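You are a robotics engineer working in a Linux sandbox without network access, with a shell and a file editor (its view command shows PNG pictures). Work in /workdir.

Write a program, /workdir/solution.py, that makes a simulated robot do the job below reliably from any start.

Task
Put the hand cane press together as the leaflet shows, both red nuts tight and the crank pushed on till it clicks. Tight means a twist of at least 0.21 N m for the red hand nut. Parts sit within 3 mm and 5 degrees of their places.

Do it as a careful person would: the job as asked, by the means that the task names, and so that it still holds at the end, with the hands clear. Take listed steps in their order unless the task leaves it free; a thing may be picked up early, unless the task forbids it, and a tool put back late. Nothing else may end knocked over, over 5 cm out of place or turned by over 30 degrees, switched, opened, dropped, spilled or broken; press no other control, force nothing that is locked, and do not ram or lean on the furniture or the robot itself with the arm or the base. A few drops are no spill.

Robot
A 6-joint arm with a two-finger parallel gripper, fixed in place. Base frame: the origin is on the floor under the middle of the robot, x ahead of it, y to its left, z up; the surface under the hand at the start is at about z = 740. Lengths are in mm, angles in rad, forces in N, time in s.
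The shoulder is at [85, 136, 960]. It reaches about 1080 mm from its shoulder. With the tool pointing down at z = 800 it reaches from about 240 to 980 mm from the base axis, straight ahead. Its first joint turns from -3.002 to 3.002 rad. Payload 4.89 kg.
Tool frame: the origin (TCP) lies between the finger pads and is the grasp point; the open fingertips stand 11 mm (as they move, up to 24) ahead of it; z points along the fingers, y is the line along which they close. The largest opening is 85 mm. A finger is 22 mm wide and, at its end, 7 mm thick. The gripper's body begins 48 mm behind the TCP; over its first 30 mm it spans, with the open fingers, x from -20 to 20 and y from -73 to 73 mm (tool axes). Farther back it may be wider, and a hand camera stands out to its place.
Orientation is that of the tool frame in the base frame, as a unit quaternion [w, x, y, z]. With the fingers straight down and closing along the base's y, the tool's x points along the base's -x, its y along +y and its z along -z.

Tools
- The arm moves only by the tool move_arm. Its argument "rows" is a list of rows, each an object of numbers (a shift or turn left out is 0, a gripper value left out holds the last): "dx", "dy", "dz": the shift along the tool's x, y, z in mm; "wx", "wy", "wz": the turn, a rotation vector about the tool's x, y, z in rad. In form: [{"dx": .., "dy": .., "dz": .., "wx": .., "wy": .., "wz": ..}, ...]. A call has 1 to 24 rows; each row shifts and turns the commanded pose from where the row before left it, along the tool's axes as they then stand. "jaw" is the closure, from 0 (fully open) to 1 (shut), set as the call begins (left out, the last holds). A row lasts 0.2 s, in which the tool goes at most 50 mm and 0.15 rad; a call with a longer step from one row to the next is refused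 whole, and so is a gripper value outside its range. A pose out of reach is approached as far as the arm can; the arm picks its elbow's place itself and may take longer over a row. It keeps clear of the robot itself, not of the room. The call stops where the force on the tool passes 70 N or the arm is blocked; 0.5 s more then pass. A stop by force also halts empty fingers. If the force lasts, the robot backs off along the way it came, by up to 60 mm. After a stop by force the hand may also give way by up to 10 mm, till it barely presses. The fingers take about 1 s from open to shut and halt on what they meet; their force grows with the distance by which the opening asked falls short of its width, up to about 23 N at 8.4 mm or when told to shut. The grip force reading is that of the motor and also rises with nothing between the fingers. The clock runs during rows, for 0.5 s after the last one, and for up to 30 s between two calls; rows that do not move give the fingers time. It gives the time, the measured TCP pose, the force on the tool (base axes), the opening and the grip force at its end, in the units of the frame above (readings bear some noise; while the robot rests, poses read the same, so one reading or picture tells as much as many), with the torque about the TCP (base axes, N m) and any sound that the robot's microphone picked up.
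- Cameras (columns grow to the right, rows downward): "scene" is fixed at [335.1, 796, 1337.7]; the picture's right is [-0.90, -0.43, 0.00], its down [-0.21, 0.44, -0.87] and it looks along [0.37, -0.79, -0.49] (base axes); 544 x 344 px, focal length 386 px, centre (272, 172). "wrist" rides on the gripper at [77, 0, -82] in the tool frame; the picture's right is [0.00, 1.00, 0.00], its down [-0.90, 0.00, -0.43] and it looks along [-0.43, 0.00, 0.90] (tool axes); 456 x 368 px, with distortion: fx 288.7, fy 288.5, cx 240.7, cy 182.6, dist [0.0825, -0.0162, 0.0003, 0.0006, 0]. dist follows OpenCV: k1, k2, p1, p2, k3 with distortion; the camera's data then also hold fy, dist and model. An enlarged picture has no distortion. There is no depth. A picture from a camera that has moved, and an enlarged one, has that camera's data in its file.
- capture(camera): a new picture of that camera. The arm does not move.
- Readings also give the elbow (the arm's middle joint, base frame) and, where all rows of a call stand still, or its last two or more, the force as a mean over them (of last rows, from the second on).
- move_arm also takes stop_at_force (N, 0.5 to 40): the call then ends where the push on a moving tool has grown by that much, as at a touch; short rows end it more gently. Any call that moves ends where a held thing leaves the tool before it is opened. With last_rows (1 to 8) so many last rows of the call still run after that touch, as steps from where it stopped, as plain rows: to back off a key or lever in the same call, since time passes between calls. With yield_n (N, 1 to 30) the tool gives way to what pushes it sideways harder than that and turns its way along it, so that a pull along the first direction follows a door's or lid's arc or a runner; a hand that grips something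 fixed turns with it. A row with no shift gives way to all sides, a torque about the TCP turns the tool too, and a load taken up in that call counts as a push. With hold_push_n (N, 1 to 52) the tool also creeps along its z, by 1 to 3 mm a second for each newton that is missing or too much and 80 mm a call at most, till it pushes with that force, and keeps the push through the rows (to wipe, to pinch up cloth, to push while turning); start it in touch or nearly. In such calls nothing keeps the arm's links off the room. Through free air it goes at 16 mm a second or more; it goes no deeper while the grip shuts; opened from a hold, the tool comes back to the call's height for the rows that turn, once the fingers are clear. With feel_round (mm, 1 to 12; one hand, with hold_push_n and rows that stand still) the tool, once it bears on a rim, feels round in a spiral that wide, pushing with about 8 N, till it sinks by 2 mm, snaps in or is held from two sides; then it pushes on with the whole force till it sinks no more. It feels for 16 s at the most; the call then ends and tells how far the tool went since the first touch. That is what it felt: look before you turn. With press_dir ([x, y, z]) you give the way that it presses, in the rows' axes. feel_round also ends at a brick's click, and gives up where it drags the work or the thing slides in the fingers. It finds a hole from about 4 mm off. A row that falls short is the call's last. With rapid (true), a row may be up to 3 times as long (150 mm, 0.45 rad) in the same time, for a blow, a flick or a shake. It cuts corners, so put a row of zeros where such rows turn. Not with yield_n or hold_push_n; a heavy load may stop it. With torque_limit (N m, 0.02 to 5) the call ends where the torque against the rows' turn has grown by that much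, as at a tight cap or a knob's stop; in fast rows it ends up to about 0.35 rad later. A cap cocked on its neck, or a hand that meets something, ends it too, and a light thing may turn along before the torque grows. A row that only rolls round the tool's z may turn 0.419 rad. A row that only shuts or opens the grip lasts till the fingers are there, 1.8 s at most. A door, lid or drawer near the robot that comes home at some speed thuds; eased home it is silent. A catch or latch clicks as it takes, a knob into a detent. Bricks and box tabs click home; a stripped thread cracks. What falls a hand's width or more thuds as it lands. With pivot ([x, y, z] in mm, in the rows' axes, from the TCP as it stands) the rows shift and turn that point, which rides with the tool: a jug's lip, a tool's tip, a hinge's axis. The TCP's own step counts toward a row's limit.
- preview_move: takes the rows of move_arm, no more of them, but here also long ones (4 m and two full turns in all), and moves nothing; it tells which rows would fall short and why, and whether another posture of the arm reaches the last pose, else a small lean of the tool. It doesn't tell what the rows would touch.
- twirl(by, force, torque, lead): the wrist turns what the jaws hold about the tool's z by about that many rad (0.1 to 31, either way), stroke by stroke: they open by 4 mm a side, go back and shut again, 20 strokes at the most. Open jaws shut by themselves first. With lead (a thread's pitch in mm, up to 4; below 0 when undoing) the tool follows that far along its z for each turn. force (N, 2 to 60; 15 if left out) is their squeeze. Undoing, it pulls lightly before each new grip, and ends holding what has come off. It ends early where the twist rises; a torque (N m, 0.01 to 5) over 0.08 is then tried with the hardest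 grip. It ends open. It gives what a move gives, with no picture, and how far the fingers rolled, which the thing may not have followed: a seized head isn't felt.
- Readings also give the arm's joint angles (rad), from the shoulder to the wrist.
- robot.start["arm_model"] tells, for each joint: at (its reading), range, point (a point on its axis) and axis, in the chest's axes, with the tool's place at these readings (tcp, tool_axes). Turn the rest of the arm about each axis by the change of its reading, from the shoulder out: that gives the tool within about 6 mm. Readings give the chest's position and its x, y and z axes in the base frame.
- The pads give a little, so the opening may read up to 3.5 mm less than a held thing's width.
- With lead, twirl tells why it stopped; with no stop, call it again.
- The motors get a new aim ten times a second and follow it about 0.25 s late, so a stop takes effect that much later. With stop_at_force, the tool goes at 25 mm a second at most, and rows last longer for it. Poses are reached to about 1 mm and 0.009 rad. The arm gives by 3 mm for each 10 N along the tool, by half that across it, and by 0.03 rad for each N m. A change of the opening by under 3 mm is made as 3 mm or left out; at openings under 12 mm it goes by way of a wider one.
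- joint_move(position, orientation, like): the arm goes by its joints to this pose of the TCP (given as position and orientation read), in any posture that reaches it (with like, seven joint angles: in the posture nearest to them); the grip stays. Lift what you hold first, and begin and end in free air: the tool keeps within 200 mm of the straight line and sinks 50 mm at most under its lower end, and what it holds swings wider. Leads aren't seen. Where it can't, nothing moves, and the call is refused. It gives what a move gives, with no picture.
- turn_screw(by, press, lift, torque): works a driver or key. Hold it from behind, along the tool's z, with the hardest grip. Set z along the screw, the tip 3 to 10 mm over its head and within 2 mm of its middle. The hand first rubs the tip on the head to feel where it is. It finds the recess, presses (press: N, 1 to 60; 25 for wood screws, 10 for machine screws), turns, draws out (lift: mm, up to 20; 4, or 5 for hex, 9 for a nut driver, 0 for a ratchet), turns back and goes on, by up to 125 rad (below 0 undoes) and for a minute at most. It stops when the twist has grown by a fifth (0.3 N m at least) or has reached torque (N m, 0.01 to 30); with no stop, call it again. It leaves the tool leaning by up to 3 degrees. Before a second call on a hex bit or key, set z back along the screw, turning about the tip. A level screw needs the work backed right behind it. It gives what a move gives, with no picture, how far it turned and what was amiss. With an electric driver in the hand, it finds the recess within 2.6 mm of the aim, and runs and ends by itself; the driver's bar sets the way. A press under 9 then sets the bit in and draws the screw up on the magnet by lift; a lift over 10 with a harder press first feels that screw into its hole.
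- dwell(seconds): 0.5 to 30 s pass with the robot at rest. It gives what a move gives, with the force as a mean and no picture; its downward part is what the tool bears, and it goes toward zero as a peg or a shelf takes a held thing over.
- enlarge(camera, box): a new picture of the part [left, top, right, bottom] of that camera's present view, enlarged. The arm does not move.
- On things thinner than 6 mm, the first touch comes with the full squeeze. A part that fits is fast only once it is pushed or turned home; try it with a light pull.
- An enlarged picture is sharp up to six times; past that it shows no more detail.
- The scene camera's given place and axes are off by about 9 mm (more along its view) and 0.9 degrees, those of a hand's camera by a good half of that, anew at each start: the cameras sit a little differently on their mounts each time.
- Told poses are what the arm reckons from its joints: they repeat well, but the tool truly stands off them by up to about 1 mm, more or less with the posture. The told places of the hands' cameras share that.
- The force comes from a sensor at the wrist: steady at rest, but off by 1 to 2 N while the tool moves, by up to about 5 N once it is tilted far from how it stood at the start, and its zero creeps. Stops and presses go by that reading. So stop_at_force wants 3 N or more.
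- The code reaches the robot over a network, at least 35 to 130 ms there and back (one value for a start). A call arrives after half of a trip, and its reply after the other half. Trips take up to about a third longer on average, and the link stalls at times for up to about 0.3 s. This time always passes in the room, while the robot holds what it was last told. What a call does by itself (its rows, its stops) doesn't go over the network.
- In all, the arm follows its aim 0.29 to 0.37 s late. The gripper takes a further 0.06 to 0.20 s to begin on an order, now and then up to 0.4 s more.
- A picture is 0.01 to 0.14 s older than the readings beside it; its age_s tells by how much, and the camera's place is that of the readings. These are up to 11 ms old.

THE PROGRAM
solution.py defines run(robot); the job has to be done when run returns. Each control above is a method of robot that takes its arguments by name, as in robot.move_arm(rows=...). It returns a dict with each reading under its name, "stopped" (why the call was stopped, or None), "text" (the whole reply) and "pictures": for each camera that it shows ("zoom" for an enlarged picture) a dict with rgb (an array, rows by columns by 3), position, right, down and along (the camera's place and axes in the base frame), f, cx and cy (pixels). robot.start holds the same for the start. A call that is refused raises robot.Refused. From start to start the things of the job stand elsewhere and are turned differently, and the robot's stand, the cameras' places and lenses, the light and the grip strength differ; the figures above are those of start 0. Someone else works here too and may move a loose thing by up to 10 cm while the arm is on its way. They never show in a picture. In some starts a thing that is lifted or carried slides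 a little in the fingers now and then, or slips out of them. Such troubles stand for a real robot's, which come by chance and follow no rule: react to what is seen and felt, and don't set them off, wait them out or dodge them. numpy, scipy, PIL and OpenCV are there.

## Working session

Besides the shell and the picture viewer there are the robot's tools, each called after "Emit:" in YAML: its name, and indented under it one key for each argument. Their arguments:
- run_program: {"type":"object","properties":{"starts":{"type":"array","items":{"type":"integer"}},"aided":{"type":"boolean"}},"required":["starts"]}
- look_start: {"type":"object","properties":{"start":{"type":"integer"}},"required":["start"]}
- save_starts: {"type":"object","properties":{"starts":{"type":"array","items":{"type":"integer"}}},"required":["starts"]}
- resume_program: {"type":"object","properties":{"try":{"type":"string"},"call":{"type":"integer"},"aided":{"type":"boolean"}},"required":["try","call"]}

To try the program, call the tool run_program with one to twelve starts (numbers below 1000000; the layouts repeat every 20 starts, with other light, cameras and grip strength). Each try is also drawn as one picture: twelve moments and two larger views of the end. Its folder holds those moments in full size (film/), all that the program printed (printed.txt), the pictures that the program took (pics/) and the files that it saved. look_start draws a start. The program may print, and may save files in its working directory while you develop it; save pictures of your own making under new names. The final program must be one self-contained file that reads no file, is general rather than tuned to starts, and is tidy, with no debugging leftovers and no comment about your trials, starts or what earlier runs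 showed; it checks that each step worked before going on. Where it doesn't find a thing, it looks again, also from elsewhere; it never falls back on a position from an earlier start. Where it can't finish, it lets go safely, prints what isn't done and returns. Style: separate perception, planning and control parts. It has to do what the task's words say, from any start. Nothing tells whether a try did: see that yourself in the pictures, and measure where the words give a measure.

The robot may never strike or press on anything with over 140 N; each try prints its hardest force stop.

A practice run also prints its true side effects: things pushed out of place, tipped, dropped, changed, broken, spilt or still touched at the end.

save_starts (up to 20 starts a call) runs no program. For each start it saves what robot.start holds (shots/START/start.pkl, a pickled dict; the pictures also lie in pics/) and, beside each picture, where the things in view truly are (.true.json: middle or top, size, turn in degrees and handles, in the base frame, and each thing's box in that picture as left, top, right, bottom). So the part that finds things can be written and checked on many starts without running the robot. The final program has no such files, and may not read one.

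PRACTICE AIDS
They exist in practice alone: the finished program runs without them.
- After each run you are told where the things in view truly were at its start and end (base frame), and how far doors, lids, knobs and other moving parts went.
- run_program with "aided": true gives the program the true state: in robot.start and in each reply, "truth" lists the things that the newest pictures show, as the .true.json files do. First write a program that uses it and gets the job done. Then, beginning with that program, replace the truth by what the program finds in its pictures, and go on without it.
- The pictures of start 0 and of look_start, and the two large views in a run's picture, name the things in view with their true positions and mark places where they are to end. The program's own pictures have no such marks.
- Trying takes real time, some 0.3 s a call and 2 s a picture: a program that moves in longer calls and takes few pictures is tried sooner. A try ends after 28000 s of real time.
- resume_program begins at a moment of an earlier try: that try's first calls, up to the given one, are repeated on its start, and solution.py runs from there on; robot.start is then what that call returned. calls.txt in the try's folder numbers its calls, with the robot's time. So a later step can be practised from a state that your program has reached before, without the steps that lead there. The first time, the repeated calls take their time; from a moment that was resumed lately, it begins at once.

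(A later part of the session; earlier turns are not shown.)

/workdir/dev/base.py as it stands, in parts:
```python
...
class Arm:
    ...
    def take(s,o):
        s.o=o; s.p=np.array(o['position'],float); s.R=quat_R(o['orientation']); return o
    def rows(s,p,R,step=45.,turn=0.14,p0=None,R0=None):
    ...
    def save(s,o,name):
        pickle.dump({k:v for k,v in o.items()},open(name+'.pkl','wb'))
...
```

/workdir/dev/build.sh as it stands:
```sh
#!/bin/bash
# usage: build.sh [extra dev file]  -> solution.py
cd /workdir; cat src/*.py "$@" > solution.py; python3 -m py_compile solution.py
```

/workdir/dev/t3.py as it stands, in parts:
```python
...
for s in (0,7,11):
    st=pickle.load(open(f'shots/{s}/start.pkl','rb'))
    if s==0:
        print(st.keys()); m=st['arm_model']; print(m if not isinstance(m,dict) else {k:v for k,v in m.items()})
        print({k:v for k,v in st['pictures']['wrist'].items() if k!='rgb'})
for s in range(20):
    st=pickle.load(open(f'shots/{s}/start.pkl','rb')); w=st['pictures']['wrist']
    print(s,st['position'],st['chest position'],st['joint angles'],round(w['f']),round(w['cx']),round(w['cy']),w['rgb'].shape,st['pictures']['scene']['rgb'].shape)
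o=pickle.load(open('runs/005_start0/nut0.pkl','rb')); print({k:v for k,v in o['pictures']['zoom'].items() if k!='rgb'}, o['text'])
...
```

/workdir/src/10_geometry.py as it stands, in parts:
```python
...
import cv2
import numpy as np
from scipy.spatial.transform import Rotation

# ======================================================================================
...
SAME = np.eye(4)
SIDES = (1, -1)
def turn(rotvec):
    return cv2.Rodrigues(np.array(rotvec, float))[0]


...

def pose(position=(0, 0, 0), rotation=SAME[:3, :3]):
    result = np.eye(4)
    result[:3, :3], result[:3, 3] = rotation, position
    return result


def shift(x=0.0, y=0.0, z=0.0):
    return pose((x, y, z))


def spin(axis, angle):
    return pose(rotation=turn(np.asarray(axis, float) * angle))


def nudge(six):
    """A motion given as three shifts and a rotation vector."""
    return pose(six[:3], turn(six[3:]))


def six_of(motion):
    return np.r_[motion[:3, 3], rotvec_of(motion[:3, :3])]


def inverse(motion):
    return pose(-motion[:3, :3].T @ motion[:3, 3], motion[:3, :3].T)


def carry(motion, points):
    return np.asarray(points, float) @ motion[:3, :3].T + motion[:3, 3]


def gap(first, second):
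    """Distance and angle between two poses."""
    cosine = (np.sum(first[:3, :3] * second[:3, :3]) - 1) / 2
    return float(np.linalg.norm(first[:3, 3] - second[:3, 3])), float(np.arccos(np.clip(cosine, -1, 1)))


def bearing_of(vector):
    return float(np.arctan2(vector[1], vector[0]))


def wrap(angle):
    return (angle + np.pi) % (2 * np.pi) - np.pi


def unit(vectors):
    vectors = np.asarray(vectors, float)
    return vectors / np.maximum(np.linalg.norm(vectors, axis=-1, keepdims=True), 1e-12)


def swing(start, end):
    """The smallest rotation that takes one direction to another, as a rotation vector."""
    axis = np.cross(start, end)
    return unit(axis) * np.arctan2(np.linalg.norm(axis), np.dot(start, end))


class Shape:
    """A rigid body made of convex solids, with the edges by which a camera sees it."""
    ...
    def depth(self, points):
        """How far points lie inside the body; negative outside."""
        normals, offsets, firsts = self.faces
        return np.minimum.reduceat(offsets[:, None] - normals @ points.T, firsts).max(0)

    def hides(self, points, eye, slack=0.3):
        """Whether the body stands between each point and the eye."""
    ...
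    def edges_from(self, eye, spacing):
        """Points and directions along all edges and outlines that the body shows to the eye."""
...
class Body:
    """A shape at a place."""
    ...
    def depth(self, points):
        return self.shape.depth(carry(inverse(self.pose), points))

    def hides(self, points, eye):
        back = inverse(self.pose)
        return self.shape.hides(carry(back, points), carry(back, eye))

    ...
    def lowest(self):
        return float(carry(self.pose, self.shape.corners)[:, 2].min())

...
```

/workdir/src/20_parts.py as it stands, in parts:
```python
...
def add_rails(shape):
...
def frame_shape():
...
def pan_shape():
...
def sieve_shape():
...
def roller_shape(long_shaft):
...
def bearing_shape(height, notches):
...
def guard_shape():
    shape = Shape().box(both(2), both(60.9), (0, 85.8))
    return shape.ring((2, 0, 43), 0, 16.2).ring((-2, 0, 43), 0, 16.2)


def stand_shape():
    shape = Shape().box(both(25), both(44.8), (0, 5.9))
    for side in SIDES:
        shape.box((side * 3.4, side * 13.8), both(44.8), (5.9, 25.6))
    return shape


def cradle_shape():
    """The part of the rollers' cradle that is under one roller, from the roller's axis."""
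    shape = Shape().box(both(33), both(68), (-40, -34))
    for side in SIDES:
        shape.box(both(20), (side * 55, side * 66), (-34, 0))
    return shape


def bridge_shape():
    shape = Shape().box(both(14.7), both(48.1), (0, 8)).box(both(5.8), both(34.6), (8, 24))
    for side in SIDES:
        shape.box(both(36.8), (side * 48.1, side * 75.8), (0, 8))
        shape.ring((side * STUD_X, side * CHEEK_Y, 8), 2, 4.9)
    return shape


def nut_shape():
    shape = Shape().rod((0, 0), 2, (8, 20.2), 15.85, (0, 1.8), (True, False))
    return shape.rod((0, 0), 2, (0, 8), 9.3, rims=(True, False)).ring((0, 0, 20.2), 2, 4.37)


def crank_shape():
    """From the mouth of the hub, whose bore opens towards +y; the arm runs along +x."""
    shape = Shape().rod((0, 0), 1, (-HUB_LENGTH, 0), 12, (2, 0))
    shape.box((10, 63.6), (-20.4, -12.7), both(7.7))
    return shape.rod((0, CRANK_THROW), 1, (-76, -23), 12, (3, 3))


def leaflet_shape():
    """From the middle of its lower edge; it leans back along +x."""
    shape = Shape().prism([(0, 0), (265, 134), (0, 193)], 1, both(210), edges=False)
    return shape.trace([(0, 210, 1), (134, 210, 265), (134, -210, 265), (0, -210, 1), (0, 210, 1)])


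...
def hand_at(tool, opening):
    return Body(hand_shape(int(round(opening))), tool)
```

```bash
cd /workdir && python3 - <<'E'
s=open('src/10_geometry.py').read()
s=s.replace("import numpy as np\nfrom scipy.spatial","import numpy as np\nfrom scipy.ndimage import maximum_filter\nfrom scipy.spatial")
s=s.replace('''def carry(motion, points):''','''def about(axes, motion):
    """A motion that is given in `axes`, as a motion in the base frame."""
    return axes @ motion @ inverse(axes)


def carry(motion, points):''')
open('src/10_geometry.py','w').write(s)
E
cat > src/25_kinds.py <<'E'


@dataclass(frozen=True)
class Hold:
    """A way to grip a part, in the part's own axes."""
    centre: tuple       # the point between the pads
    closing: int        # the axis along which they close
    width: float
    depth: float        # how far the fingertips go past the centre


@dataclass(frozen=True, eq=False)
class Kind:
    name: str
    shape: Shape
    colour: str
    folds: int = 2              # in how many turns about its z it looks the same; 0 for all
    rests: tuple = (SAME,)      # the ways in which it is laid out on the table
    support: Shape = None       # what it is laid out in
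    holds: tuple = ()


FRAME = Kind("frame", frame_shape(), "green")
LEAFLET = Kind("leaflet", leaflet_shape(), "pale", folds=1)
PAN = Kind("juice pan", pan_shape(), "pale", holds=(
    *(Hold((side * 60.75, 0, 18), 0, 1.5, 8) for side in SIDES),
    *(Hold((0, side * 46.75, 18), 1, 1.5, 8) for side in SIDES)))
SIEVE = Kind("juice sieve", sieve_shape(), "pale", holds=(
    *(Hold((side * 52, 0, 31), 0, 3, 5) for side in SIDES),
    *(Hold((side * 52, 0, 28), 1, 30, 6) for side in SIDES)))
LONG_ROLLER, SHORT_ROLLER = (
    Kind(f"{length}-shaft roller", roller_shape(length == "long"), "pale", folds=1, rests=(shift(z=40),),
         support=cradle_shape(), holds=(Hold((0, 6, 0), 0, 47.8, 11),))
    for length in ("long", "short"))
BRONZE = Kind("bronze bearing", bearing_shape(50, 2), "bronze", holds=(Hold((0, 0, 42), 1, 23, 8),))
NYLON = Kind("nylon bearing", bearing_shape(40, 1), "pale", holds=(Hold((0, 0, 34), 1, 23, 5.5),))
GUARD = Kind("feed guard", guard_shape(), "pale", rests=(shift(z=6),), support=stand_shape(),
             holds=tuple(Hold((0, y, 80), 0, 4, 5) for y in (0, 25, -25, 45, -45)))
BRIDGE = Kind("top bridge", bridge_shape(), "green", holds=(Hold((0, 0, 18), 0, 11.6, 6),))
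NUT = Kind("red hand nut", nut_shape(), "red", folds=0, holds=(Hold((0, 0, 15), 0, 31.7, 5),))
CRANK = Kind("hand crank", crank_shape(), "green", folds=1,
             rests=(shift(z=12), shift(z=12) @ spin(X, np.pi)),
             holds=(Hold((CRANK_THROW, -40, 0), 0, 24, 7),))


@dataclass(frozen=True, eq=False)
class Step:
    """A step of the leaflet."""
    kind: Kind
    goal: np.ndarray    # the part's place, in the press's axes
    clear: float        # this far from its place it is clear of the press
    entry: float        # this far from its place it meets its guides


STEPS = (
    Step(PAN, shift(z=PLATE_TOP), 185, 5),
    Step(SIEVE, shift(z=PLATE_TOP + 1.5), 185, 24),
    Step(LONG_ROLLER, shift(z=LOWER_AXIS), 125, 12),
    *(Step(BRONZE, shift(0, side * CHEEK_Y, LOWER_AXIS), 112, POST_TOP - LOWER_AXIS) for side in SIDES),
    Step(SHORT_ROLLER, shift(z=UPPER_AXIS), 75, 12),
    *(Step(NYLON, shift(0, side * CHEEK_Y, UPPER_AXIS), 62, POST_TOP - UPPER_AXIS) for side in SIDES),
    Step(GUARD, shift(*GUARD_SEAT), 130, RAIL_TOP - GUARD_SEAT[2]),
    Step(BRIDGE, shift(z=POST_TOP), 30, STUD_TOP - POST_TOP),
    *(Step(NUT, shift(side * STUD_X, side * CHEEK_Y, BRIDGE_TOP), 22, STUD_TOP - BRIDGE_TOP) for side in SIDES),
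    Step(CRANK, shift(0, COLLAR_Y, LOWER_AXIS) @ spin(Y, np.pi / 2), 28, COLLAR_Y - SHAFT_END_Y),
)


@dataclass(eq=False)
class Part(Body):
    kind: Kind = None
    support: float = 0.0    # the share of its edges that the pictures bore out

    def at(self, place):
        return Part(self.shape, place, self.kind, self.support)


def part_at(kind, place):
    return Part(kind.shape, place, kind)
E
cat > src/30_perception.py <<'E'


# ======================================================================================
# PERCEPTION.  Colours say where to search; the models' edges say what is there, and where.
# ======================================================================================

ON_TABLE = (5.0, 5.0, 0.3, 0.002, 0.002, 0.1)     # spreads of a pose: three shifts, three turns
FREE = (4.0, 4.0, 4.0, 0.06, 0.06, 0.06)
MOUNT_SPREAD = (6.0, 6.0, 6.0, 0.01, 0.01, 0.01)


def camera_of(data):
    axes = np.stack([data["right"], data["down"], data["along"]], 1)
    return pose(data["position"], Rotation.from_matrix(axes).as_matrix())


@dataclass
class Mount:
    """How a camera is told to sit on the tool, and what is wrong with that."""
    seat: np.ndarray
    error: np.ndarray = field(default_factory=SAME.copy)


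class Picture:
    def __init__(self, data, mount=None, opening=None):
        self.rgb = np.asarray(data["rgb"], np.float32)
        self.size = np.array(self.rgb.shape[1::-1])
        self.focal, self.centre = data["f"], np.array([data["cx"], data["cy"]]) - 0.5
        self.told = camera_of(data)
        self.mount = mount or Mount(SAME)
        self.tool = self.told @ inverse(self.mount.seat)
        self.screens = [hand_at(self.tool, opening)] if mount else []
        self._flows = {}

    @property
    def camera(self):
        return self.told @ self.mount.error

    @cached_property
    def soft(self):
        return cv2.GaussianBlur(np.sqrt(self.rgb * 255), (0, 0), 0.8)

    @cached_property
    def slopes(self):
        return [cv2.Sobel(self.soft, cv2.CV_32F, *order, scale=1 / 8) for order in ((1, 0), (0, 1))]

    @cached_property
    def grain(self):
        """The slope of brightness that mere noise has in this picture."""
        return max(0.7, float(np.percentile(np.linalg.norm(np.dstack(self.slopes), axis=2), 35)))

    @cached_property
    def chroma(self):
        """log(red / green) and log(blue / green), which light and shade leave alone."""
        logs = np.log(cv2.GaussianBlur(self.rgb, (0, 0), 1.0) + 8)
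        return logs[..., [0, 2]] - logs[..., [1]]

    def flow(self, blur):
        """The edges' normals with their angles doubled: of length 1 at a clear edge, 0 at none."""
        blur = max(1, round(blur))
        if blur not in self._flows:
            u, v = self.slopes
            tensor = np.dstack([(u * u - v * v).sum(2), (2 * u * v).sum(2), (u * u + v * v).sum(2)])
            tensor = cv2.GaussianBlur(tensor, (0, 0), blur)
            self._flows[blur] = tensor[..., :2] / (tensor[..., 2:] + (2.5 * self.grain) ** 2 + 25 / blur)
        return self._flows[blur]

    def project(self, points):
        local = carry(inverse(self.camera), points)
        return local[..., :2] / np.maximum(local[..., 2:], 1.0) * self.focal + self.centre

    def pixels_per_mm(self, point):
        return self.focal / max(carry(inverse(self.camera), point)[2], 1.0)

    def contains(self, pixels, margin=4.0):
        return ((pixels > margin) & (pixels < self.size - 1 - margin)).all(-1)

    def shows(self, body):
        return self.contains(self.project(carry(body.pose, body.shape.corners))).mean()

    def on_level(self, pixel, height):
        """Where the ray through a pixel meets a level plane; None if it doesn't."""
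        ray = self.camera[:3, :3] @ np.r_[(pixel - self.centre) / self.focal, 1]
        return self.camera[:3, 3] + ray * (height - self.camera[2, 3]) / ray[2] if ray[2] < -0.1 else None

    def edges(self, body, spacing, screens=()):
        """The body's edge points that aren't hidden, their pixels and the edges' normals there."""
        eye = self.camera[:3, 3]
        points, directions = body.shape.edges_from(carry(inverse(body.pose), eye), spacing)
        points = carry(body.pose, points)
        pixels = self.project(points)
        along = self.project(points + directions @ body.pose[:3, :3].T) - pixels
        keep = np.linalg.norm(along, axis=1) > 0.3 * self.pixels_per_mm(body.middle)
        for screen in (*self.screens, *screens):
            keep[keep] = ~screen.hides(points[keep], eye)
        return points[keep], pixels[keep], unit(along[keep]) @ np.array([[0.0, 1.0], [-1.0, 0.0]])

    def nearest_edges(self, pixels, normals, reach):
        """How far along each normal the picture has an edge, and how clear that is (0 to 1)."""
        ticks = np.arange(-int(2.5 * reach) - 3, int(2.5 * reach) + 4.0)
        line = pixels[:, None] + ticks[:, None] * normals[:, None]
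        sideways = normals[:, None, ::-1] * (1, -1)
        profile = sum(cv2.remap(self.soft, (line + k * sideways).astype(np.float32), None, cv2.INTER_LINEAR,
                                borderMode=cv2.BORDER_REPLICATE) for k in range(-2, 3)) / 5
        slope = np.linalg.norm(profile[:, 2:] - profile[:, :-2], axis=2) / 2
        before, peak, after = slope[:, :-2], slope[:, 1:-1], slope[:, 2:]
        real = (peak >= before) & (peak > after) & (peak > 2 * self.grain)
        offsets = ticks[2:-2] + np.where(real, (before - after) / np.minimum(before - 2 * peak + after, -1e-6) / 2, 0)
        clarity = np.where(real, peak / (peak + 7), 0)
        chosen = np.arange(len(pixels)), np.argmax(clarity * np.exp(-0.5 * (offsets / (1.5 * reach)) ** 2), 1)
        return offsets[chosen], clarity[chosen]


@dataclass
class Matches:
    """Edge points of a model that are paired with edges in a picture."""
    points: np.ndarray
    across: np.ndarray      # the way in space in which a point crosses its edge in the picture
    misses: np.ndarray      # how far off that way the picture's edge lies, in mm
    clarity: np.ndarray
    reach: np.ndarray       # the miss that is still to be expected, in mm

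    @staticmethod
    def join(parts):
        return Matches(*map(np.concatenate, zip(*(vars(part).values() for part in parts))))

    def effect(self, axes):
        """How a small motion, given in `axes`, carries each point across its edge."""
        return np.hstack([self.across @ axes[:3, :3],
                          np.cross(self.points - axes[:3, 3], self.across) @ axes[:3, :3]])

    def borne_out(self):
        return (self.clarity > 0) & (np.abs(self.misses) < self.reach)


def spacing_for(shape):
    return max(1.0, round(shape.radius / 30))


def match(body, picture, screens, reach=0.0):
    points, pixels, normals = picture.edges(body, spacing_for(body.shape), screens)
    inside = picture.contains(pixels)
    points, pixels, normals = points[inside], pixels[inside], normals[inside]
    zoom = picture.pixels_per_mm(body.middle)
    reach = max(1.1, max(reach, 0.35) * zoom)
    offsets, clarity = picture.nearest_edges(pixels, normals, reach) if len(points) else np.zeros((2, 0))
    mm = carry(inverse(picture.camera), points)[:, 2] / picture.focal
    across = np.c_[normals, -np.sum(normals * (pixels - picture.centre), 1) / picture.focal]
    return Matches(points, across @ picture.camera[:3, :3].T, offsets * mm, clarity, reach * mm)


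def solve(effect, matches, spread, so_far=0.0):
    """The change of some unknowns that best explains the misses, outliers aside."""
    prior = 1 / np.square(spread)
    change = np.zeros(len(prior))
    for _ in range(6):
        left = (matches.misses - effect @ change) / (0.7 * matches.reach)
        weighted = effect.T * matches.clarity / (matches.reach * (1 + left ** 2)) ** 2
        change = np.linalg.solve(weighted @ effect + np.diag(prior), weighted @ matches.misses - prior * so_far)
    return change


def support_of(body, pictures, screens=()):
    """The share of the body's edges in view that the pictures bear out."""
    borne = np.concatenate([match(body, picture, screens).borne_out() for picture in pictures])
    return float(borne.sum() / (len(borne) + 5))


def align(part, pictures, screens=(), spread=ON_TABLE, axes=None, reach=3.0):
    """The part, moved by what `spread` allows in `axes` till its edges lie on the pictures'."""
    axes = pose(part.middle) if axes is None else axes
    motion, moved = np.zeros(6), part
    for share in (1.0, 0.6, 0.35, 0.2, 0.0, 0.0):
        matches = Matches.join([match(moved, picture, screens, reach * share) for picture in pictures])
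        motion += solve(matches.effect(axes @ shift(*motion[:3])), matches, spread, motion)
        moved = part.at(about(axes, nudge(motion)) @ part.pose)
    moved.support = support_of(moved, pictures, screens)
    return moved


def search(part, pictures, reach, sweep, screens=(), spread=ON_TABLE, axes=None):
    """The best fit of a part that may be shifted across the z of `axes` and turned about it."""
    axes = pose(part.middle) if axes is None else axes
    step = max(1.2, part.shape.radius / 25)
    ticks = np.linspace(-reach, reach, 2 * int(np.ceil(reach / step)) + 1)
    angles = np.linspace(-sweep, sweep, 2 * int(np.ceil(sweep * part.shape.radius / step / 1.5)) + 1)
    shifts = np.stack(np.meshgrid(ticks, ticks, indexing="ij"), -1).reshape(-1, 2)
    scores = np.zeros((len(angles), len(shifts)))
    for picture in pictures:
        flow = picture.flow(0.5 * step * picture.pixels_per_mm(part.middle))
        moves = (shifts @ axes[:3, :2].T @ picture.camera[:3, :3]).astype(np.float32)
        for row, angle in zip(scores, angles):
            turned = part.at(about(axes, spin(Z, angle)) @ part.pose)
            points, _, normals = picture.edges(turned, 3 * spacing_for(part.shape))
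            if len(points):
                local = carry(inverse(picture.camera), points).astype(np.float32) + moves[:, None]
                pixels = (local[..., :2] / local[..., 2:] * picture.focal + picture.centre).astype(np.float32)
                doubled = np.c_[normals[:, 0] ** 2 - normals[:, 1] ** 2, 2 * normals.prod(1)]
                row += cv2.remap(flow, pixels, None, cv2.INTER_LINEAR).reshape(len(shifts), -1) @ doubled.ravel()
    scores = scores.reshape(len(angles), len(ticks), len(ticks))
    peaks = np.argwhere((scores == maximum_filter(scores, 3)) & (scores >= min(0.8 * scores.max(), scores.max())))
    fits = []
    for angle, u, v in sorted(peaks, key=lambda peak: -scores[tuple(peak)])[:3]:
        moved = shift(ticks[u], ticks[v])
        start = part.at(about(axes, moved @ spin(Z, angles[angle])) @ part.pose)
        fits.append(align(start, pictures, screens, spread, axes @ moved, step))
    return max(fits, key=lambda fit: fit.support)


def calibrate(frame, pictures, mount):
    """Corrects the camera's mount from views of the frame; gives the frame's place."""
    for reach in (16.0, 2.0):
        matches, effects = [], []
        for picture in pictures:
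            seen = search(frame, [picture], reach, 0.03, spread=(*FREE[:3], 0.01, 0.01, 0.03))
            found = match(seen, picture, ())
            assumed = carry(frame.pose @ inverse(seen.pose), found.points)
            found.clarity = found.clarity * found.borne_out()
            found.misses = found.misses + np.sum((found.points - assumed) * found.across, 1)
            found.reach = np.full(len(assumed), reach / 2)
            matches.append(found)
            effects.append(np.hstack([found.effect(frame.pose), -found.effect(picture.camera)]))
        change = solve(np.vstack(effects), Matches.join(matches), (20, 20, 0.3, 0.001, 0.001, 0.1, *MOUNT_SPREAD))
        frame = frame.at(frame.pose @ nudge(change[:6]))
        mount.error = mount.error @ nudge(change[6:])
    frame.support = support_of(frame, pictures)
    return frame


def rail_support(frame, pictures):
    """How well the pictures show the guard's rails on the side where this pose has them."""
    return support_of(Body(add_rails(Shape()), frame.pose), pictures, [frame])


def colour_mask(picture, colour, wood):
    red, blue = np.moveaxis(picture.chroma, 2, 0)
    if colour == "green":
        return (red < -0.3) & (blue < -0.1)
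    redder, bluer = red - wood[0], blue - wood[1]
    return {"red": redder > 0.6, "bronze": (bluer < -0.4) & (redder < 0.6),
            "pale": (redder < -0.15) & (redder > -0.6) & (bluer > 0.17)}[colour]


def patches(picture, colour, wood, height):
    """The place at this height and the area in mm^2 of each patch of a colour."""
    mask = cv2.morphologyEx(colour_mask(picture, colour, wood).astype(np.uint8), cv2.MORPH_CLOSE, np.ones((5, 5)))
    _, _, stats, centres = cv2.connectedComponentsWithStats(mask)
    found = []
    for count, centre in zip(stats[1:, cv2.CC_STAT_AREA], centres[1:]):
        point = picture.on_level(centre, height)
        if count >= 12 and point is not None:
            found.append((point, count / picture.pixels_per_mm(point) ** 2))
    return sorted(found, key=lambda patch: -patch[1])


def seek(kind, rest, point, pictures, reach, screens=()):
    """The best fit of a kind that rests on the table somewhere near a point."""
    middle = carry(rest, kind.shape.middle)
    part = part_at(kind, shift(point[0] - middle[0], point[1] - middle[1], TABLE_Z) @ rest)
    return search(part, pictures, reach, np.pi / kind.folds if kind.folds else 0.0, screens)
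E
cat > src/40_planning.py <<'E'


# ======================================================================================
# PLANNING.  Reach, clearance, routes, viewpoints and grasps.
# ======================================================================================

DOWN = np.diag([-1.0, 1.0, -1.0])
SHOULDER = np.array([60.0, 0.0, 960.0])
UPPER_ARM, FOREARM, SIDE_OFFSET, WRIST_OFFSET, HAND_LENGTH = 425.0, 392.0, 127.0, 100.0, 242.0
LINK_RADIUS = 62.0
ROLL_LIMIT = 2.95
SIGHT_LINE = unit([0.0, -0.27, 1.0])    # in the camera's axes: the middle of what the fingers leave free


class Posture:
    """How the arm stands, elbow up, with its tool at a pose."""

    def __init__(self, tool):
        along = tool[:3, 2]
        wrist = tool[:3, 3] - HAND_LENGTH * along
        out = wrist - SHOULDER
        self.heading = bearing_of(out) - np.arcsin(min(1.0, SIDE_OFFSET / np.hypot(*out[:2])))
        self.ahead = np.array([np.cos(self.heading), np.sin(self.heading), 0.0])
        left = np.cross(Z, self.ahead)
        link = unit(np.cross(along, left))
        self.roll = np.arctan2(along @ np.cross(tool[:3, 0], link), -link @ tool[:3, 0])
        knuckle = wrist - WRIST_OFFSET * link
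        span = knuckle - SIDE_OFFSET * left - SHOULDER
        self.stretch = length = float(np.linalg.norm(span))
        rise = np.arctan2(span[2], span @ self.ahead) + np.arccos(np.clip(
            (UPPER_ARM ** 2 + length ** 2 - FOREARM ** 2) / (2 * UPPER_ARM * length), -1, 1))
        elbow = SHOULDER + UPPER_ARM * (np.cos(rise) * self.ahead + np.sin(rise) * Z)
        self.links = np.vstack([np.linspace(elbow, SHOULDER + span, 9), knuckle, wrist])
        self.slack = min(UPPER_ARM + FOREARM - 6 - length, span @ self.ahead - 130,
                         100 * (ROLL_LIMIT - abs(self.roll)), 100 * (0.9 - abs(along @ left)))


def reachable(tool, slack=0.0):
    return Posture(tool).slack >= slack


def tool_down(position, yaw, lean=(0, 0, 0)):
    return pose(position, turn(lean) @ turn(yaw * Z) @ DOWN)


def lean_and_yaw(tool):
    lean = swing(-Z, tool[:3, 2])
    return lean, bearing_of(-turn(-lean) @ tool[:3, 0])


class Leg:
    """A straight move on which the hand turns the way that its wrist allows."""

    def __init__(self, start, end):
        (lean, yaw), (last_lean, last_yaw) = lean_and_yaw(start), lean_and_yaw(end)
        first, last = Posture(start), Posture(end)
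        by_joints = wrap(last.heading - first.heading) - (last.roll - first.roll)
        self.start = np.r_[start[:3, 3], yaw, lean]
        self.change = np.r_[end[:3, 3] - start[:3, 3], by_joints + wrap(last_yaw - yaw - by_joints), last_lean - lean]
        self.length = max(np.linalg.norm(self.change[:3]),
                          300 * (abs(self.change[3]) + np.linalg.norm(self.change[4:])))

    def at(self, share):
        now = self.start + share * self.change
        return tool_down(now[:3], now[3], now[4:])

    def samples(self, spacing):
        return [self.at(share) for share in np.linspace(0, 1, 2 + int(self.length / spacing))]


@dataclass
class Room:
    """What the arm has to keep clear of."""
    bodies: list
    floor: float = TABLE_Z

    def clearance(self, tool, opening, load=None, enough=30.0):
        """The least gap round the arm, its hand and the load, which is placed in the tool's axes."""
        moving = [hand_at(tool, opening), *([Body(load.shape, tool @ load.pose)] if load else [])]
        links = Posture(tool).links
        least = min(enough, links[:, 2].min() - LINK_RADIUS - self.floor,
                    *(one.lowest() - self.floor for one in moving))
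        for body in self.bodies:
            least = min(least, -body.depth(links).max() - LINK_RADIUS,
                        *(one.clearance(body, enough) for one in moving))
        return least

    def allows(self, tools, opening, load=None, margin=1.0):
        return (all(map(reachable, tools))
                and all(self.clearance(tool, opening, load, margin + 1) >= margin for tool in tools))

    def route(self, start, end, opening, load=None):
        """The corners of the lowest safe way between two poses; None if there is none."""
        top = max(start[2, 3], end[2, 3])
        for height in (None, *np.arange(top, max(top + 100, TABLE_Z + 500), 45)):
            corners = [start, *(raised(tool, height) for tool in (start, end) if height and tool[2, 3] < height), end]
            tools = [tool for leg in map(Leg, corners, corners[1:]) for tool in leg.samples(20)[1:]]
            margins = [min(25, *(0.2 * gap(tool, one)[0] - 1 for one in (start, end))) for tool in tools]
            if (all(reachable(tool, -4) for tool in tools)
                    and all(self.clearance(tool, opening, load, 26) >= margin for tool, margin in zip(tools, margins))):
                return corners[1:]
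        return None


def raised(tool, height):
    """The pose lifted to a height, and drawn in towards the shoulder as far as that needs."""
    lifted = shift(z=height - tool[2, 3]) @ tool
    for _ in range(30):
        posture = Posture(lifted)
        if posture.stretch < UPPER_ARM + FOREARM - 10:
            break
        lifted = pose(-8 * posture.ahead) @ lifted
    return lifted


def effort(start, end):
    return Leg(start, end).length


def viewpoints(room, seat, now, target, distance, side=None, slant=0.0):
    """Tool poses from which the hand's camera has a target in plain view, the best first.

    `side` is the bearing of the camera from the target; `slant` leans the hand further that way.
    """
    outward = np.cross(unit((target - SHOULDER) * (1, 1, 0)), Z)
    choices = []
    for yaw, stretch in itertools.product(np.arange(12) * np.pi / 6, (0.0, 0.25, 0.5, 0.75)):
        backward = np.array([np.sin(yaw), -np.cos(yaw), 0.0])
        tool = tool_down((0, 0, 0), yaw, stretch * outward + slant * backward)
        camera = tool @ seat
        tool = pose(target - carry(camera, distance * SIGHT_LINE)) @ tool
        if reachable(tool, 15):
            off_side = 0.0 if side is None else abs(wrap(yaw + np.pi - side))
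            choices.append((effort(now, tool) + 1500 * stretch + 2500 * off_side, tool))
    for _, tool in sorted(choices, key=lambda choice: choice[0]):
        if room.clearance(tool, FULL_OPENING) >= 25:
            yield tool
E
cat > src/50_control.py <<'E'


# ======================================================================================
# CONTROL.  Moves, touches, the grip and the cameras.
# ======================================================================================

ROWS_PER_CALL = 24


class Trouble(Exception):
    """Something didn't go as planned; the step may be tried again."""


def row_between(start, end):
    return dict(zip(("dx", "dy", "dz", "wx", "wy", "wz"), map(float, six_of(inverse(start) @ end))))


def eased(leg, pace):
    """Poses along a leg, a row apart, that start and end gently."""
    for count in itertools.count(1):
        steps = np.minimum(pace, 8.0 * np.minimum(np.arange(1, count + 1), np.arange(count, 0, -1)) - 4)
        if steps.sum() >= leg.length:
            return [leg.at(share) for share in np.cumsum(steps) / steps.sum()]


class Arm:
    def __init__(self, robot):
        self.robot = robot
        self.note(robot.start)

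    def note(self, reply):
        w, x, y, z = reply["orientation"]
        self.tool = pose(reply["position"], Rotation.from_quat([x, y, z, w]).as_matrix())
        self.opening = float(np.clip(reply["gripper_width"], 0, FULL_OPENING))
        self.force = np.array(reply["contact_force"], float)
        self.reply = reply
        return reply

    def follow(self, tools, rest=0, **options):
        """Goes through the poses, a row each, and rests for some rows; tells why it stopped early."""
        rows = [*map(row_between, [self.tool, *tools], tools), *[{}] * rest]
        for first in range(0, len(rows), ROWS_PER_CALL):
            stopped = self.note(self.robot.move_arm(rows=rows[first:first + ROWS_PER_CALL], **options))["stopped"]
            if stopped:
                return stopped
        return None

    def go(self, *corners, pace=40.0):
        """Moves through free air along straight legs."""
        tools = [tool for leg in map(Leg, (self.tool, *corners), corners) for tool in eased(leg, pace)]
        stopped = self.follow(tools, rest=2)
        if stopped:
            raise Trouble(f"a move was {stopped}")

    def set_opening(self, opening):
        self.follow([], rest=1, jaw=float(np.clip(1 - opening / FULL_OPENING, 0, 1)))


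class Eyes:
    def __init__(self, robot, arm):
        self.robot, self.arm = robot, arm
        self.lens = robot.start["pictures"]["wrist"]
        self.mount = Mount(inverse(arm.tool) @ camera_of(self.lens))

    def scene(self):
        return Picture(self.robot.capture(camera="scene")["pictures"]["scene"])

    def close_up(self, points):
        """An enlarged picture of the hand's camera that takes in these points."""
        local = carry(inverse(self.arm.tool @ self.mount.seat @ self.mount.error), points)
        flat = local[:, :2] / np.maximum(local[:, 2:], 20.0)
        size = np.array(self.lens["rgb"].shape[1::-1])
        flat *= 1 + self.lens["dist"][0] * np.minimum(1, np.sum(flat ** 2, 1, keepdims=True))
        pixels = np.clip(flat * self.lens["f"] + (self.lens["cx"], self.lens["cy"]), 0, size)
        half = size / 2 * np.clip(np.max(np.ptp(pixels, axis=0) / size), 1 / 6, 1)
        centre = np.clip((pixels.min(0) + pixels.max(0)) / 2, half, size - half)
        box = [int(round(edge)) for edge in (*(centre - half), *(centre + half))]
        data = self.robot.enlarge(camera="wrist", box=box)["pictures"]["zoom"]
        return Picture(data, self.mount, self.arm.opening)
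E
cat > src/60_task.py <<'E'


# ======================================================================================
# THE JOB.
# ======================================================================================

TALLEST = 290.0     # nothing on the table is taken to be higher, till it has been looked over


def patch_of_table(centre, half):
    return np.array([(centre[0] + a * half, centre[1] + b * half, centre[2]) for a in SIDES for b in SIDES])


def surroundings(body, margin):
    corners = carry(body.pose, body.shape.corners)
    return np.vstack([corners + margin * way for way in (X, -X, Y, -Y)])


class Job:
    def __init__(self, robot):
        self.arm = Arm(robot)
        self.eyes = Eyes(robot, self.arm)
        self.frame = None
        self.load = None

    def room(self):
        return Room([], TABLE_Z + TALLEST)

    def travel(self, tool):
        corners = self.room().route(self.arm.tool, tool, self.arm.opening, self.load)
        if corners is None:
            raise Trouble("there is no safe way for the hand")
        self.arm.go(*corners)

    def look(self, points, distance, side=None, slant=0.0):
        """Brings the hand's camera to where it sees the points and takes their picture."""
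        target = (points.min(0) + points.max(0)) / 2
        for further in (0, 50, 100, 200):
            for tool in viewpoints(self.room(), self.eyes.mount.seat, self.arm.tool, target, distance + further,
                                   side, slant):
                corners = self.room().route(self.arm.tool, tool, self.arm.opening)
                if corners:
                    self.arm.go(*corners)
                    return self.eyes.close_up(points)
        raise Trouble("the camera can't be brought to look there")
E
cat > dev/x_survey.py <<'E'


import pickle, time
def run(robot):
    job=Job(robot); pics=[]
    def keep(name,p): pics.append(name); return p
    raw=[]
    class R:
        def __getattr__(s,k): return getattr(robot,k)
        def enlarge(s,**kw):
            o=robot.enlarge(**kw); raw.append(o['pictures']['zoom']); return o
    job.eyes.robot=R()
    sc=Picture(robot.start['pictures']['scene'])
    cands=patches(sc,'green',None,TABLE_Z+50)
    print([(p.round().tolist(),round(a)) for p,a in cands[:4]])
    cands=[c for c in cands if np.linalg.norm(c[0]-SHOULDER)<1100]
    pic=job.look(patch_of_table(cands[0][0],130),380)
    fr=seek(FRAME,SAME,patches(pic,'green',None,TABLE_Z+50)[0][0],[pic],50)
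    print('first',fr.pose[:3,3].round(1),round(fr.support,2))
    views=[pic]; back=bearing_of(SHOULDER-fr.middle)
    for side,slant in ((1.7,0.3),(0.5,0.45),(-0.5,0.45),(-1.7,0.3),(-2.6,0.1)):
        views.append(job.look(surroundings(fr,15),350,back+side,slant))
    fr=calibrate(fr,views,job.eyes.mount)
    fl=fr.at(fr.pose@spin(Z,np.pi)); a,b=rail_support(fr,views),rail_support(fl,views)
    if b>a: fr=fl
    print('frame',fr.pose[:3,3].round(1),round(np.degrees(bearing_of(fr.pose[:3,0])),2),round(fr.support,2),'rails',round(a,2),round(b,2),six_of(job.eyes.mount.error).round(3))
    for x,ys in ((-140,(-405,-135,135,405)),(140,(405,135,-135,-405))):
        for y in ys:
            job.look(patch_of_table(carry(fr.pose,(x,y,20)),150),480)
    job.look(patch_of_table(carry(fr.pose,(330,0,100)),250),500)
    pickle.dump(dict(raw=raw,frame=fr.pose,mount=(job.eyes.mount.seat,job.eyes.mount.error),truth=robot.start.get('truth')),open('survey.pkl','wb'))
    print('clock',job.arm.reply['clock'])
E
dev/build.sh dev/x_survey.py
cat > dev/lib.py <<'E'
import glob,pickle,json,sys,time,os
from PIL import Image, ImageDraw
for _f in sorted(glob.glob('/workdir/src/*.py')): exec(compile(open(_f).read(),_f,'exec'))
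np.set_printoptions(precision=2,suppress=True,linewidth=170)
def truth(s):
    out=[]
    for c in ('scene','wrist'):
        for t in json.load(open(f'/workdir/shots/{s%20}/pics/000_{c}.true.json'))['things']:
            if not any(o['name']==t['name'] and o['centre']==t['centre'] for o in out): out.append(t)
    return out
def draw(pic,bodies,screens=(),scale=1.0,label=''):
    im=cv2.resize(pic.rgb.astype(np.uint8),None,fx=scale,fy=scale,interpolation=cv2.INTER_CUBIC)
    for b in bodies:
        m=match(b,pic,[s for s in screens if s is not b])
        if not len(m.points): continue
        for u,ok in zip((pic.project(m.points)+0.5)*scale-0.5,m.borne_out()):
            a,c=int(round(u[0])),int(round(u[1])); im[c:c+1+(scale>1.4),a:a+1+(scale>1.4)]=(0,255,255) if ok else (255,0,255)
    im=np.ascontiguousarray(im[::-1,::-1]); cv2.putText(im,label,(3,12),0,0.45,(255,255,0),1); return im
def sheet(ims,out='/workdir/v/a.png',n=4):
    ims=list(ims); h=max(i.shape[0] for i in ims); w=max(i.shape[1] for i in ims); n=min(n,len(ims))
    M=np.zeros((h*((len(ims)+n-1)//n),w*n,3),np.uint8)
    for k,i in enumerate(ims): M[k//n*h:k//n*h+i.shape[0],k%n*w:k%n*w+i.shape[1]]=i
    Image.fromarray(M).save(out)
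E
cat > dev/t4.py <<'E'
exec(open('/workdir/dev/lib.py').read())
for s in range(20):
    st=pickle.load(open(f'shots/{s}/start.pkl','rb'))
    sc=Picture(st['pictures']['scene'])
    c=patches(sc,'green',None,TABLE_Z+50)
    w,x,y,z=st['orientation']; T=pose(st['position'],Rotation.from_quat([x,y,z,w]).as_matrix()); P=Posture(T)
    print(s,[(p[:2].round().tolist(),round(a)) for p,a in c[:3]],round(P.heading-st['joint angles'][0],3),round(P.roll-st['joint angles'][6],3),(P.links[0]-st['elbow']).round())
E
python3 dev/t4.py
```

```text
0 [([819.0, -49.0], 23157), ([663.0, -287.0], 2994), ([2288.0, -1838.0], 2213)] 0.013 0.013 [ 0. -6. -0.]
1 [([699.0, 89.0], 19408), ([622.0, -94.0], 1710), ([1861.0, -1214.0], 1293)] 0.016 0.016 [-6. -5.  0.]
2 [([809.0, -15.0], 17953), ([647.0, -451.0], 1937), ([794.0, -270.0], 366)] 0.016 0.017 [-7. -5.  1.]
3 [([710.0, 115.0], 23728), ([534.0, -169.0], 3062), ([1449.0, 2405.0], 961)] 0.015 0.017 [-1. -7. -0.]
4 [([777.0, 81.0], 18673), ([697.0, -240.0], 2408)] 0.014 0.014 [-4. -6.  1.]
5 [([816.0, 29.0], 21822), ([715.0, -340.0], 3547), ([842.0, -175.0], 526)] 0.019 0.018 [ 5. -9.  1.]
6 [([779.0, 19.0], 17908), ([710.0, -253.0], 2938), ([1665.0, 2491.0], 828)] 0.013 0.013 [-5. -4. -1.]
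7 [([644.0, 20.0], 21715), ([534.0, -329.0], 3603), ([660.0, -219.0], 474)] 0.015 0.017 [ 0. -8.  0.]
8 [([774.0, -28.0], 20311), ([687.0, -282.0], 2090), ([1900.0, -1393.0], 702)] 0.013 0.015 [-2. -6. -0.]
9 [([659.0, 130.0], 19872), ([535.0, -231.0], 3278), ([1432.0, 602.0], 504)] 0.013 0.011 [ 0. -7.  0.]
10 [([712.0, -54.0], 18888), ([1852.0, -1296.0], 5055), ([589.0, -228.0], 907)] 0.012 0.012 [ 2. -6. -0.]
11 [([604.0, 497.0], 20083), ([1817.0, -2072.0], 8470), ([417.0, 843.0], 1506)] 0.011 0.011 [ 7.  0. -0.]
12 [([720.0, 18.0], 22951), ([611.0, -217.0], 1991), ([1433.0, -66.0], 187)] 0.014 0.014 [-6. -4.  1.]
13 [([685.0, 61.0], 22996), ([1606.0, -1132.0], 3488), ([485.0, -151.0], 2798)] 0.013 0.013 [-4. -5. -0.]
14 [([838.0, 164.0], 20793), ([730.0, -236.0], 2717), ([852.0, -111.0], 544)] 0.016 0.016 [ 4. -7.  0.]
15 [([820.0, 102.0], 18954), ([696.0, -148.0], 2362), ([1973.0, -1222.0], 913)] 0.015 0.013 [-2. -7. -1.]
16 [([775.0, -32.0], 19229), ([645.0, -237.0], 850)] 0.016 0.014 [ 4. -6.  1.]
17 [([783.0, -68.0], 19766), ([2051.0, -1587.0], 2791), ([718.0, -261.0], 1474)] 0.014 0.014 [-0. -8.  0.]
18 [([706.0, -198.0], 19966), ([-20.0, -2347.0], 2743), ([820.0, 72.0], 2448)] 0.014 0.012 [-0. -7. -0.]
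19 [([723.0, 80.0], 19129), ([1716.0, 2816.0], 2634), ([627.0, -203.0], 468)] 0.016 0.016 [ 1. -8.  0.]
```

```bash
cd /workdir && sed -i 's/425.0, 392.0, 127.0, 100.0/425.0, 392.0, 134.0, 100.0/' src/40_planning.py && dev/build.sh dev/x_survey.py && python3 dev/t4.py | head -3
```

```text
0 [([819.0, -49.0], 23157), ([663.0, -287.0], 2994), ([2288.0, -1838.0], 2213)] 0.0 0.0 [-2. -7. -0.]
1 [([699.0, 89.0], 19408), ([622.0, -94.0], 1710), ([1861.0, -1214.0], 1293)] 0.0 0.0 [-6. -3.  0.]
2 [([809.0, -15.0], 17953), ([647.0, -451.0], 1937), ([794.0, -270.0], 366)] -0.001 0.0 [-7. -3.  0.]
```

Emit:
run_program:
  starts: [0,18]
  aided: true

```text
start 0: the program ran to its end; ended at 61 s after 30 calls; force stops 0; side effects: none; picture: runs/008_start0/film.png
truly, at the start (base frame, mm): juice pan middle [879.0, 195.0, 753.0], turned -59.0 degrees; juice sieve middle [908.0, 368.0, 758.0], turned -42.0 degrees; long-shaft roller middle [641.0, 319.0, 780.0], turned 172.0 degrees; short-shaft roller middle [726.0, 319.0, 780.0], turned 172.0 degrees; bronze bearing middle [809.0, -340.0, 765.0], turned 25.0 degrees; nylon bearing middle [644.0, -9.0, 760.0], turned 1.0 degrees; bronze bearing middle [612.0, -110.0, 765.0], turned -92.0 degrees; nylon bearing middle [653.0, -394.0, 760.0], turned 71.0 degrees; top bridge middle [658.0, -303.0, 752.0], turned 180.0 degrees; feed guard middle [1018.0, -278.0, 789.0], turned -126.0 degrees; red hand nut middle [627.0, 176.0, 750.0], turned -70.0 degrees; red hand nut middle [676.0, -205.0, 750.0], turned -8.0 degrees; hand crank middle [844.0, -194.0, 752.0], turned -145.0 degrees
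truly, at the end (base frame, mm): juice pan middle [879.0, 195.0, 753.0], turned -59.0 degrees; juice sieve middle [908.0, 368.0, 758.0], turned -42.0 degrees; long-shaft roller middle [641.0, 319.0, 780.0], turned 172.0 degrees; short-shaft roller middle [726.0, 319.0, 780.0], turned 172.0 degrees; bronze bearing middle [809.0, -340.0, 765.0], turned 25.0 degrees; nylon bearing middle [644.0, -9.0, 760.0], turned 1.0 degrees; bronze bearing middle [612.0, -110.0, 765.0], turned -92.0 degrees; nylon bearing middle [653.0, -394.0, 760.0], turned 71.0 degrees; top bridge middle [658.0, -303.0, 752.0], turned 180.0 degrees; feed guard middle [1018.0, -278.0, 789.0], turned -126.0 degrees; red hand nut middle [627.0, 176.0, 750.0], turned -70.0 degrees; red hand nut middle [676.0, -205.0, 750.0], turned -8.0 degrees; hand crank middle [844.0, -194.0, 752.0], turned -145.0 degrees; cane press leaflet middle [1089.0, 49.0, 873.0], turned -92.0 degrees
[([819.0, -49.0, 790.0], 23157), ([663.0, -287.0, 790.0], 2994), ([2288.0, -1838.0, 790.0], 2213), ([1424.0, -30.0, 790.0], 506)]
first [782.8  -1.8 739.9] 0.67
frame [789.4  -5.2 739.8] -0.15 0.0 rails 0.0 0.0 [-4.914e+00  5.120e+00 -3.744e+00 -4.000e-03 -3.000e-03 -2.000e-03]
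clock 61.0

start 18: the program ran to its end; ended at 60 s after 30 calls; force stops 0; side effects: none; picture: runs/008_start18/film.png
truly, at the start (base frame, mm): juice pan middle [563.0, -388.0, 753.0], turned 62.0 degrees; juice sieve middle [642.0, -581.0, 758.0], turned -165.0 degrees; long-shaft roller middle [847.0, -375.0, 780.0], turned 9.0 degrees; short-shaft roller middle [766.0, -401.0, 780.0], turned 9.0 degrees; bronze bearing middle [842.0, -112.0, 765.0], turned 49.0 degrees; nylon bearing middle [688.0, 107.0, 760.0], turned -63.0 degrees; bronze bearing middle [584.0, -160.0, 765.0], turned -146.0 degrees; nylon bearing middle [873.0, 112.0, 760.0], turned -35.0 degrees; top bridge middle [784.0, 7.0, 752.0], turned -100.0 degrees; feed guard middle [609.0, 105.0, 789.0], turned 112.0 degrees; red hand nut middle [915.0, -178.0, 750.0], turned -132.0 degrees; red hand nut middle [602.0, -258.0, 750.0], turned -76.0 degrees; hand crank middle [662.0, -45.0, 752.0], turned 62.0 degrees; cane press leaflet middle [436.0, -62.0, 873.0], turned 90.0 degrees; guard stand middle [609.0, 105.0, 753.0], turned 112.0 degrees
truly, at the end (base frame, mm): juice pan middle [563.0, -388.0, 753.0], turned 62.0 degrees; juice sieve middle [642.0, -581.0, 758.0], turned -165.0 degrees; long-shaft roller middle [847.0, -375.0, 780.0], turned 9.0 degrees; short-shaft roller middle [766.0, -401.0, 780.0], turned 9.0 degrees; bronze bearing middle [842.0, -112.0, 765.0], turned 49.0 degrees; nylon bearing middle [688.0, 107.0, 760.0], turned -63.0 degrees; bronze bearing middle [584.0, -160.0, 765.0], turned -146.0 degrees; nylon bearing middle [873.0, 112.0, 760.0], turned -35.0 degrees; top bridge middle [784.0, 7.0, 752.0], turned -100.0 degrees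; feed guard middle [609.0, 105.0, 789.0], turned 112.0 degrees; red hand nut middle [915.0, -178.0, 750.0], turned -132.0 degrees; red hand nut middle [602.0, -258.0, 750.0], turned -76.0 degrees; hand crank middle [662.0, -45.0, 752.0], turned 62.0 degrees
[([706.0, -198.0, 790.0], 19966), ([-20.0, -2347.0, 790.0], 2743), ([820.0, 72.0, 790.0], 2448)]
first [ 714.6 -191.5  740.1] 0.61
frame [ 709.1 -194.   739.8] -179.6 0.74 rails 0.16 0.81 [ 3.636e+00 -5.540e+00  2.849e+00  2.000e-03 -9.000e-03 -3.000e-03]
clock 60.1
```

```bash
cd /workdir && cat >> dev/lib.py <<'E'
def survey(s):
    f=sorted(glob.glob(f'/workdir/runs/*_start{s}/survey.pkl'))[-1]; d=pickle.load(open(f,'rb'))
    m=Mount(*d['mount']); pics=[Picture(r,m,85) for r in d['raw']]
    return part_at(FRAME,d['frame']),m,pics,d
E
cat > dev/t5.py <<'E'
exec(open('/workdir/dev/lib.py').read())
fr,m,pics,d=survey(int(sys.argv[1]))
print([round(support_of(fr,[p]),2) for p in pics[:6]],[round(p.grain,2) for p in pics])
sheet([draw(p,[fr]) for p in pics],n=4)
E
python3 dev/t5.py 0
```

```text
[0.0, 0.0, 0.0, 0.0, 0.0, 0.0] [1.45, 1.53, 1.55, 1.54, 1.59, 1.45, 1.23, 1.47, 1.57, 1.47, 1.46, 1.23, 1.4, 1.24, 2.31]
```

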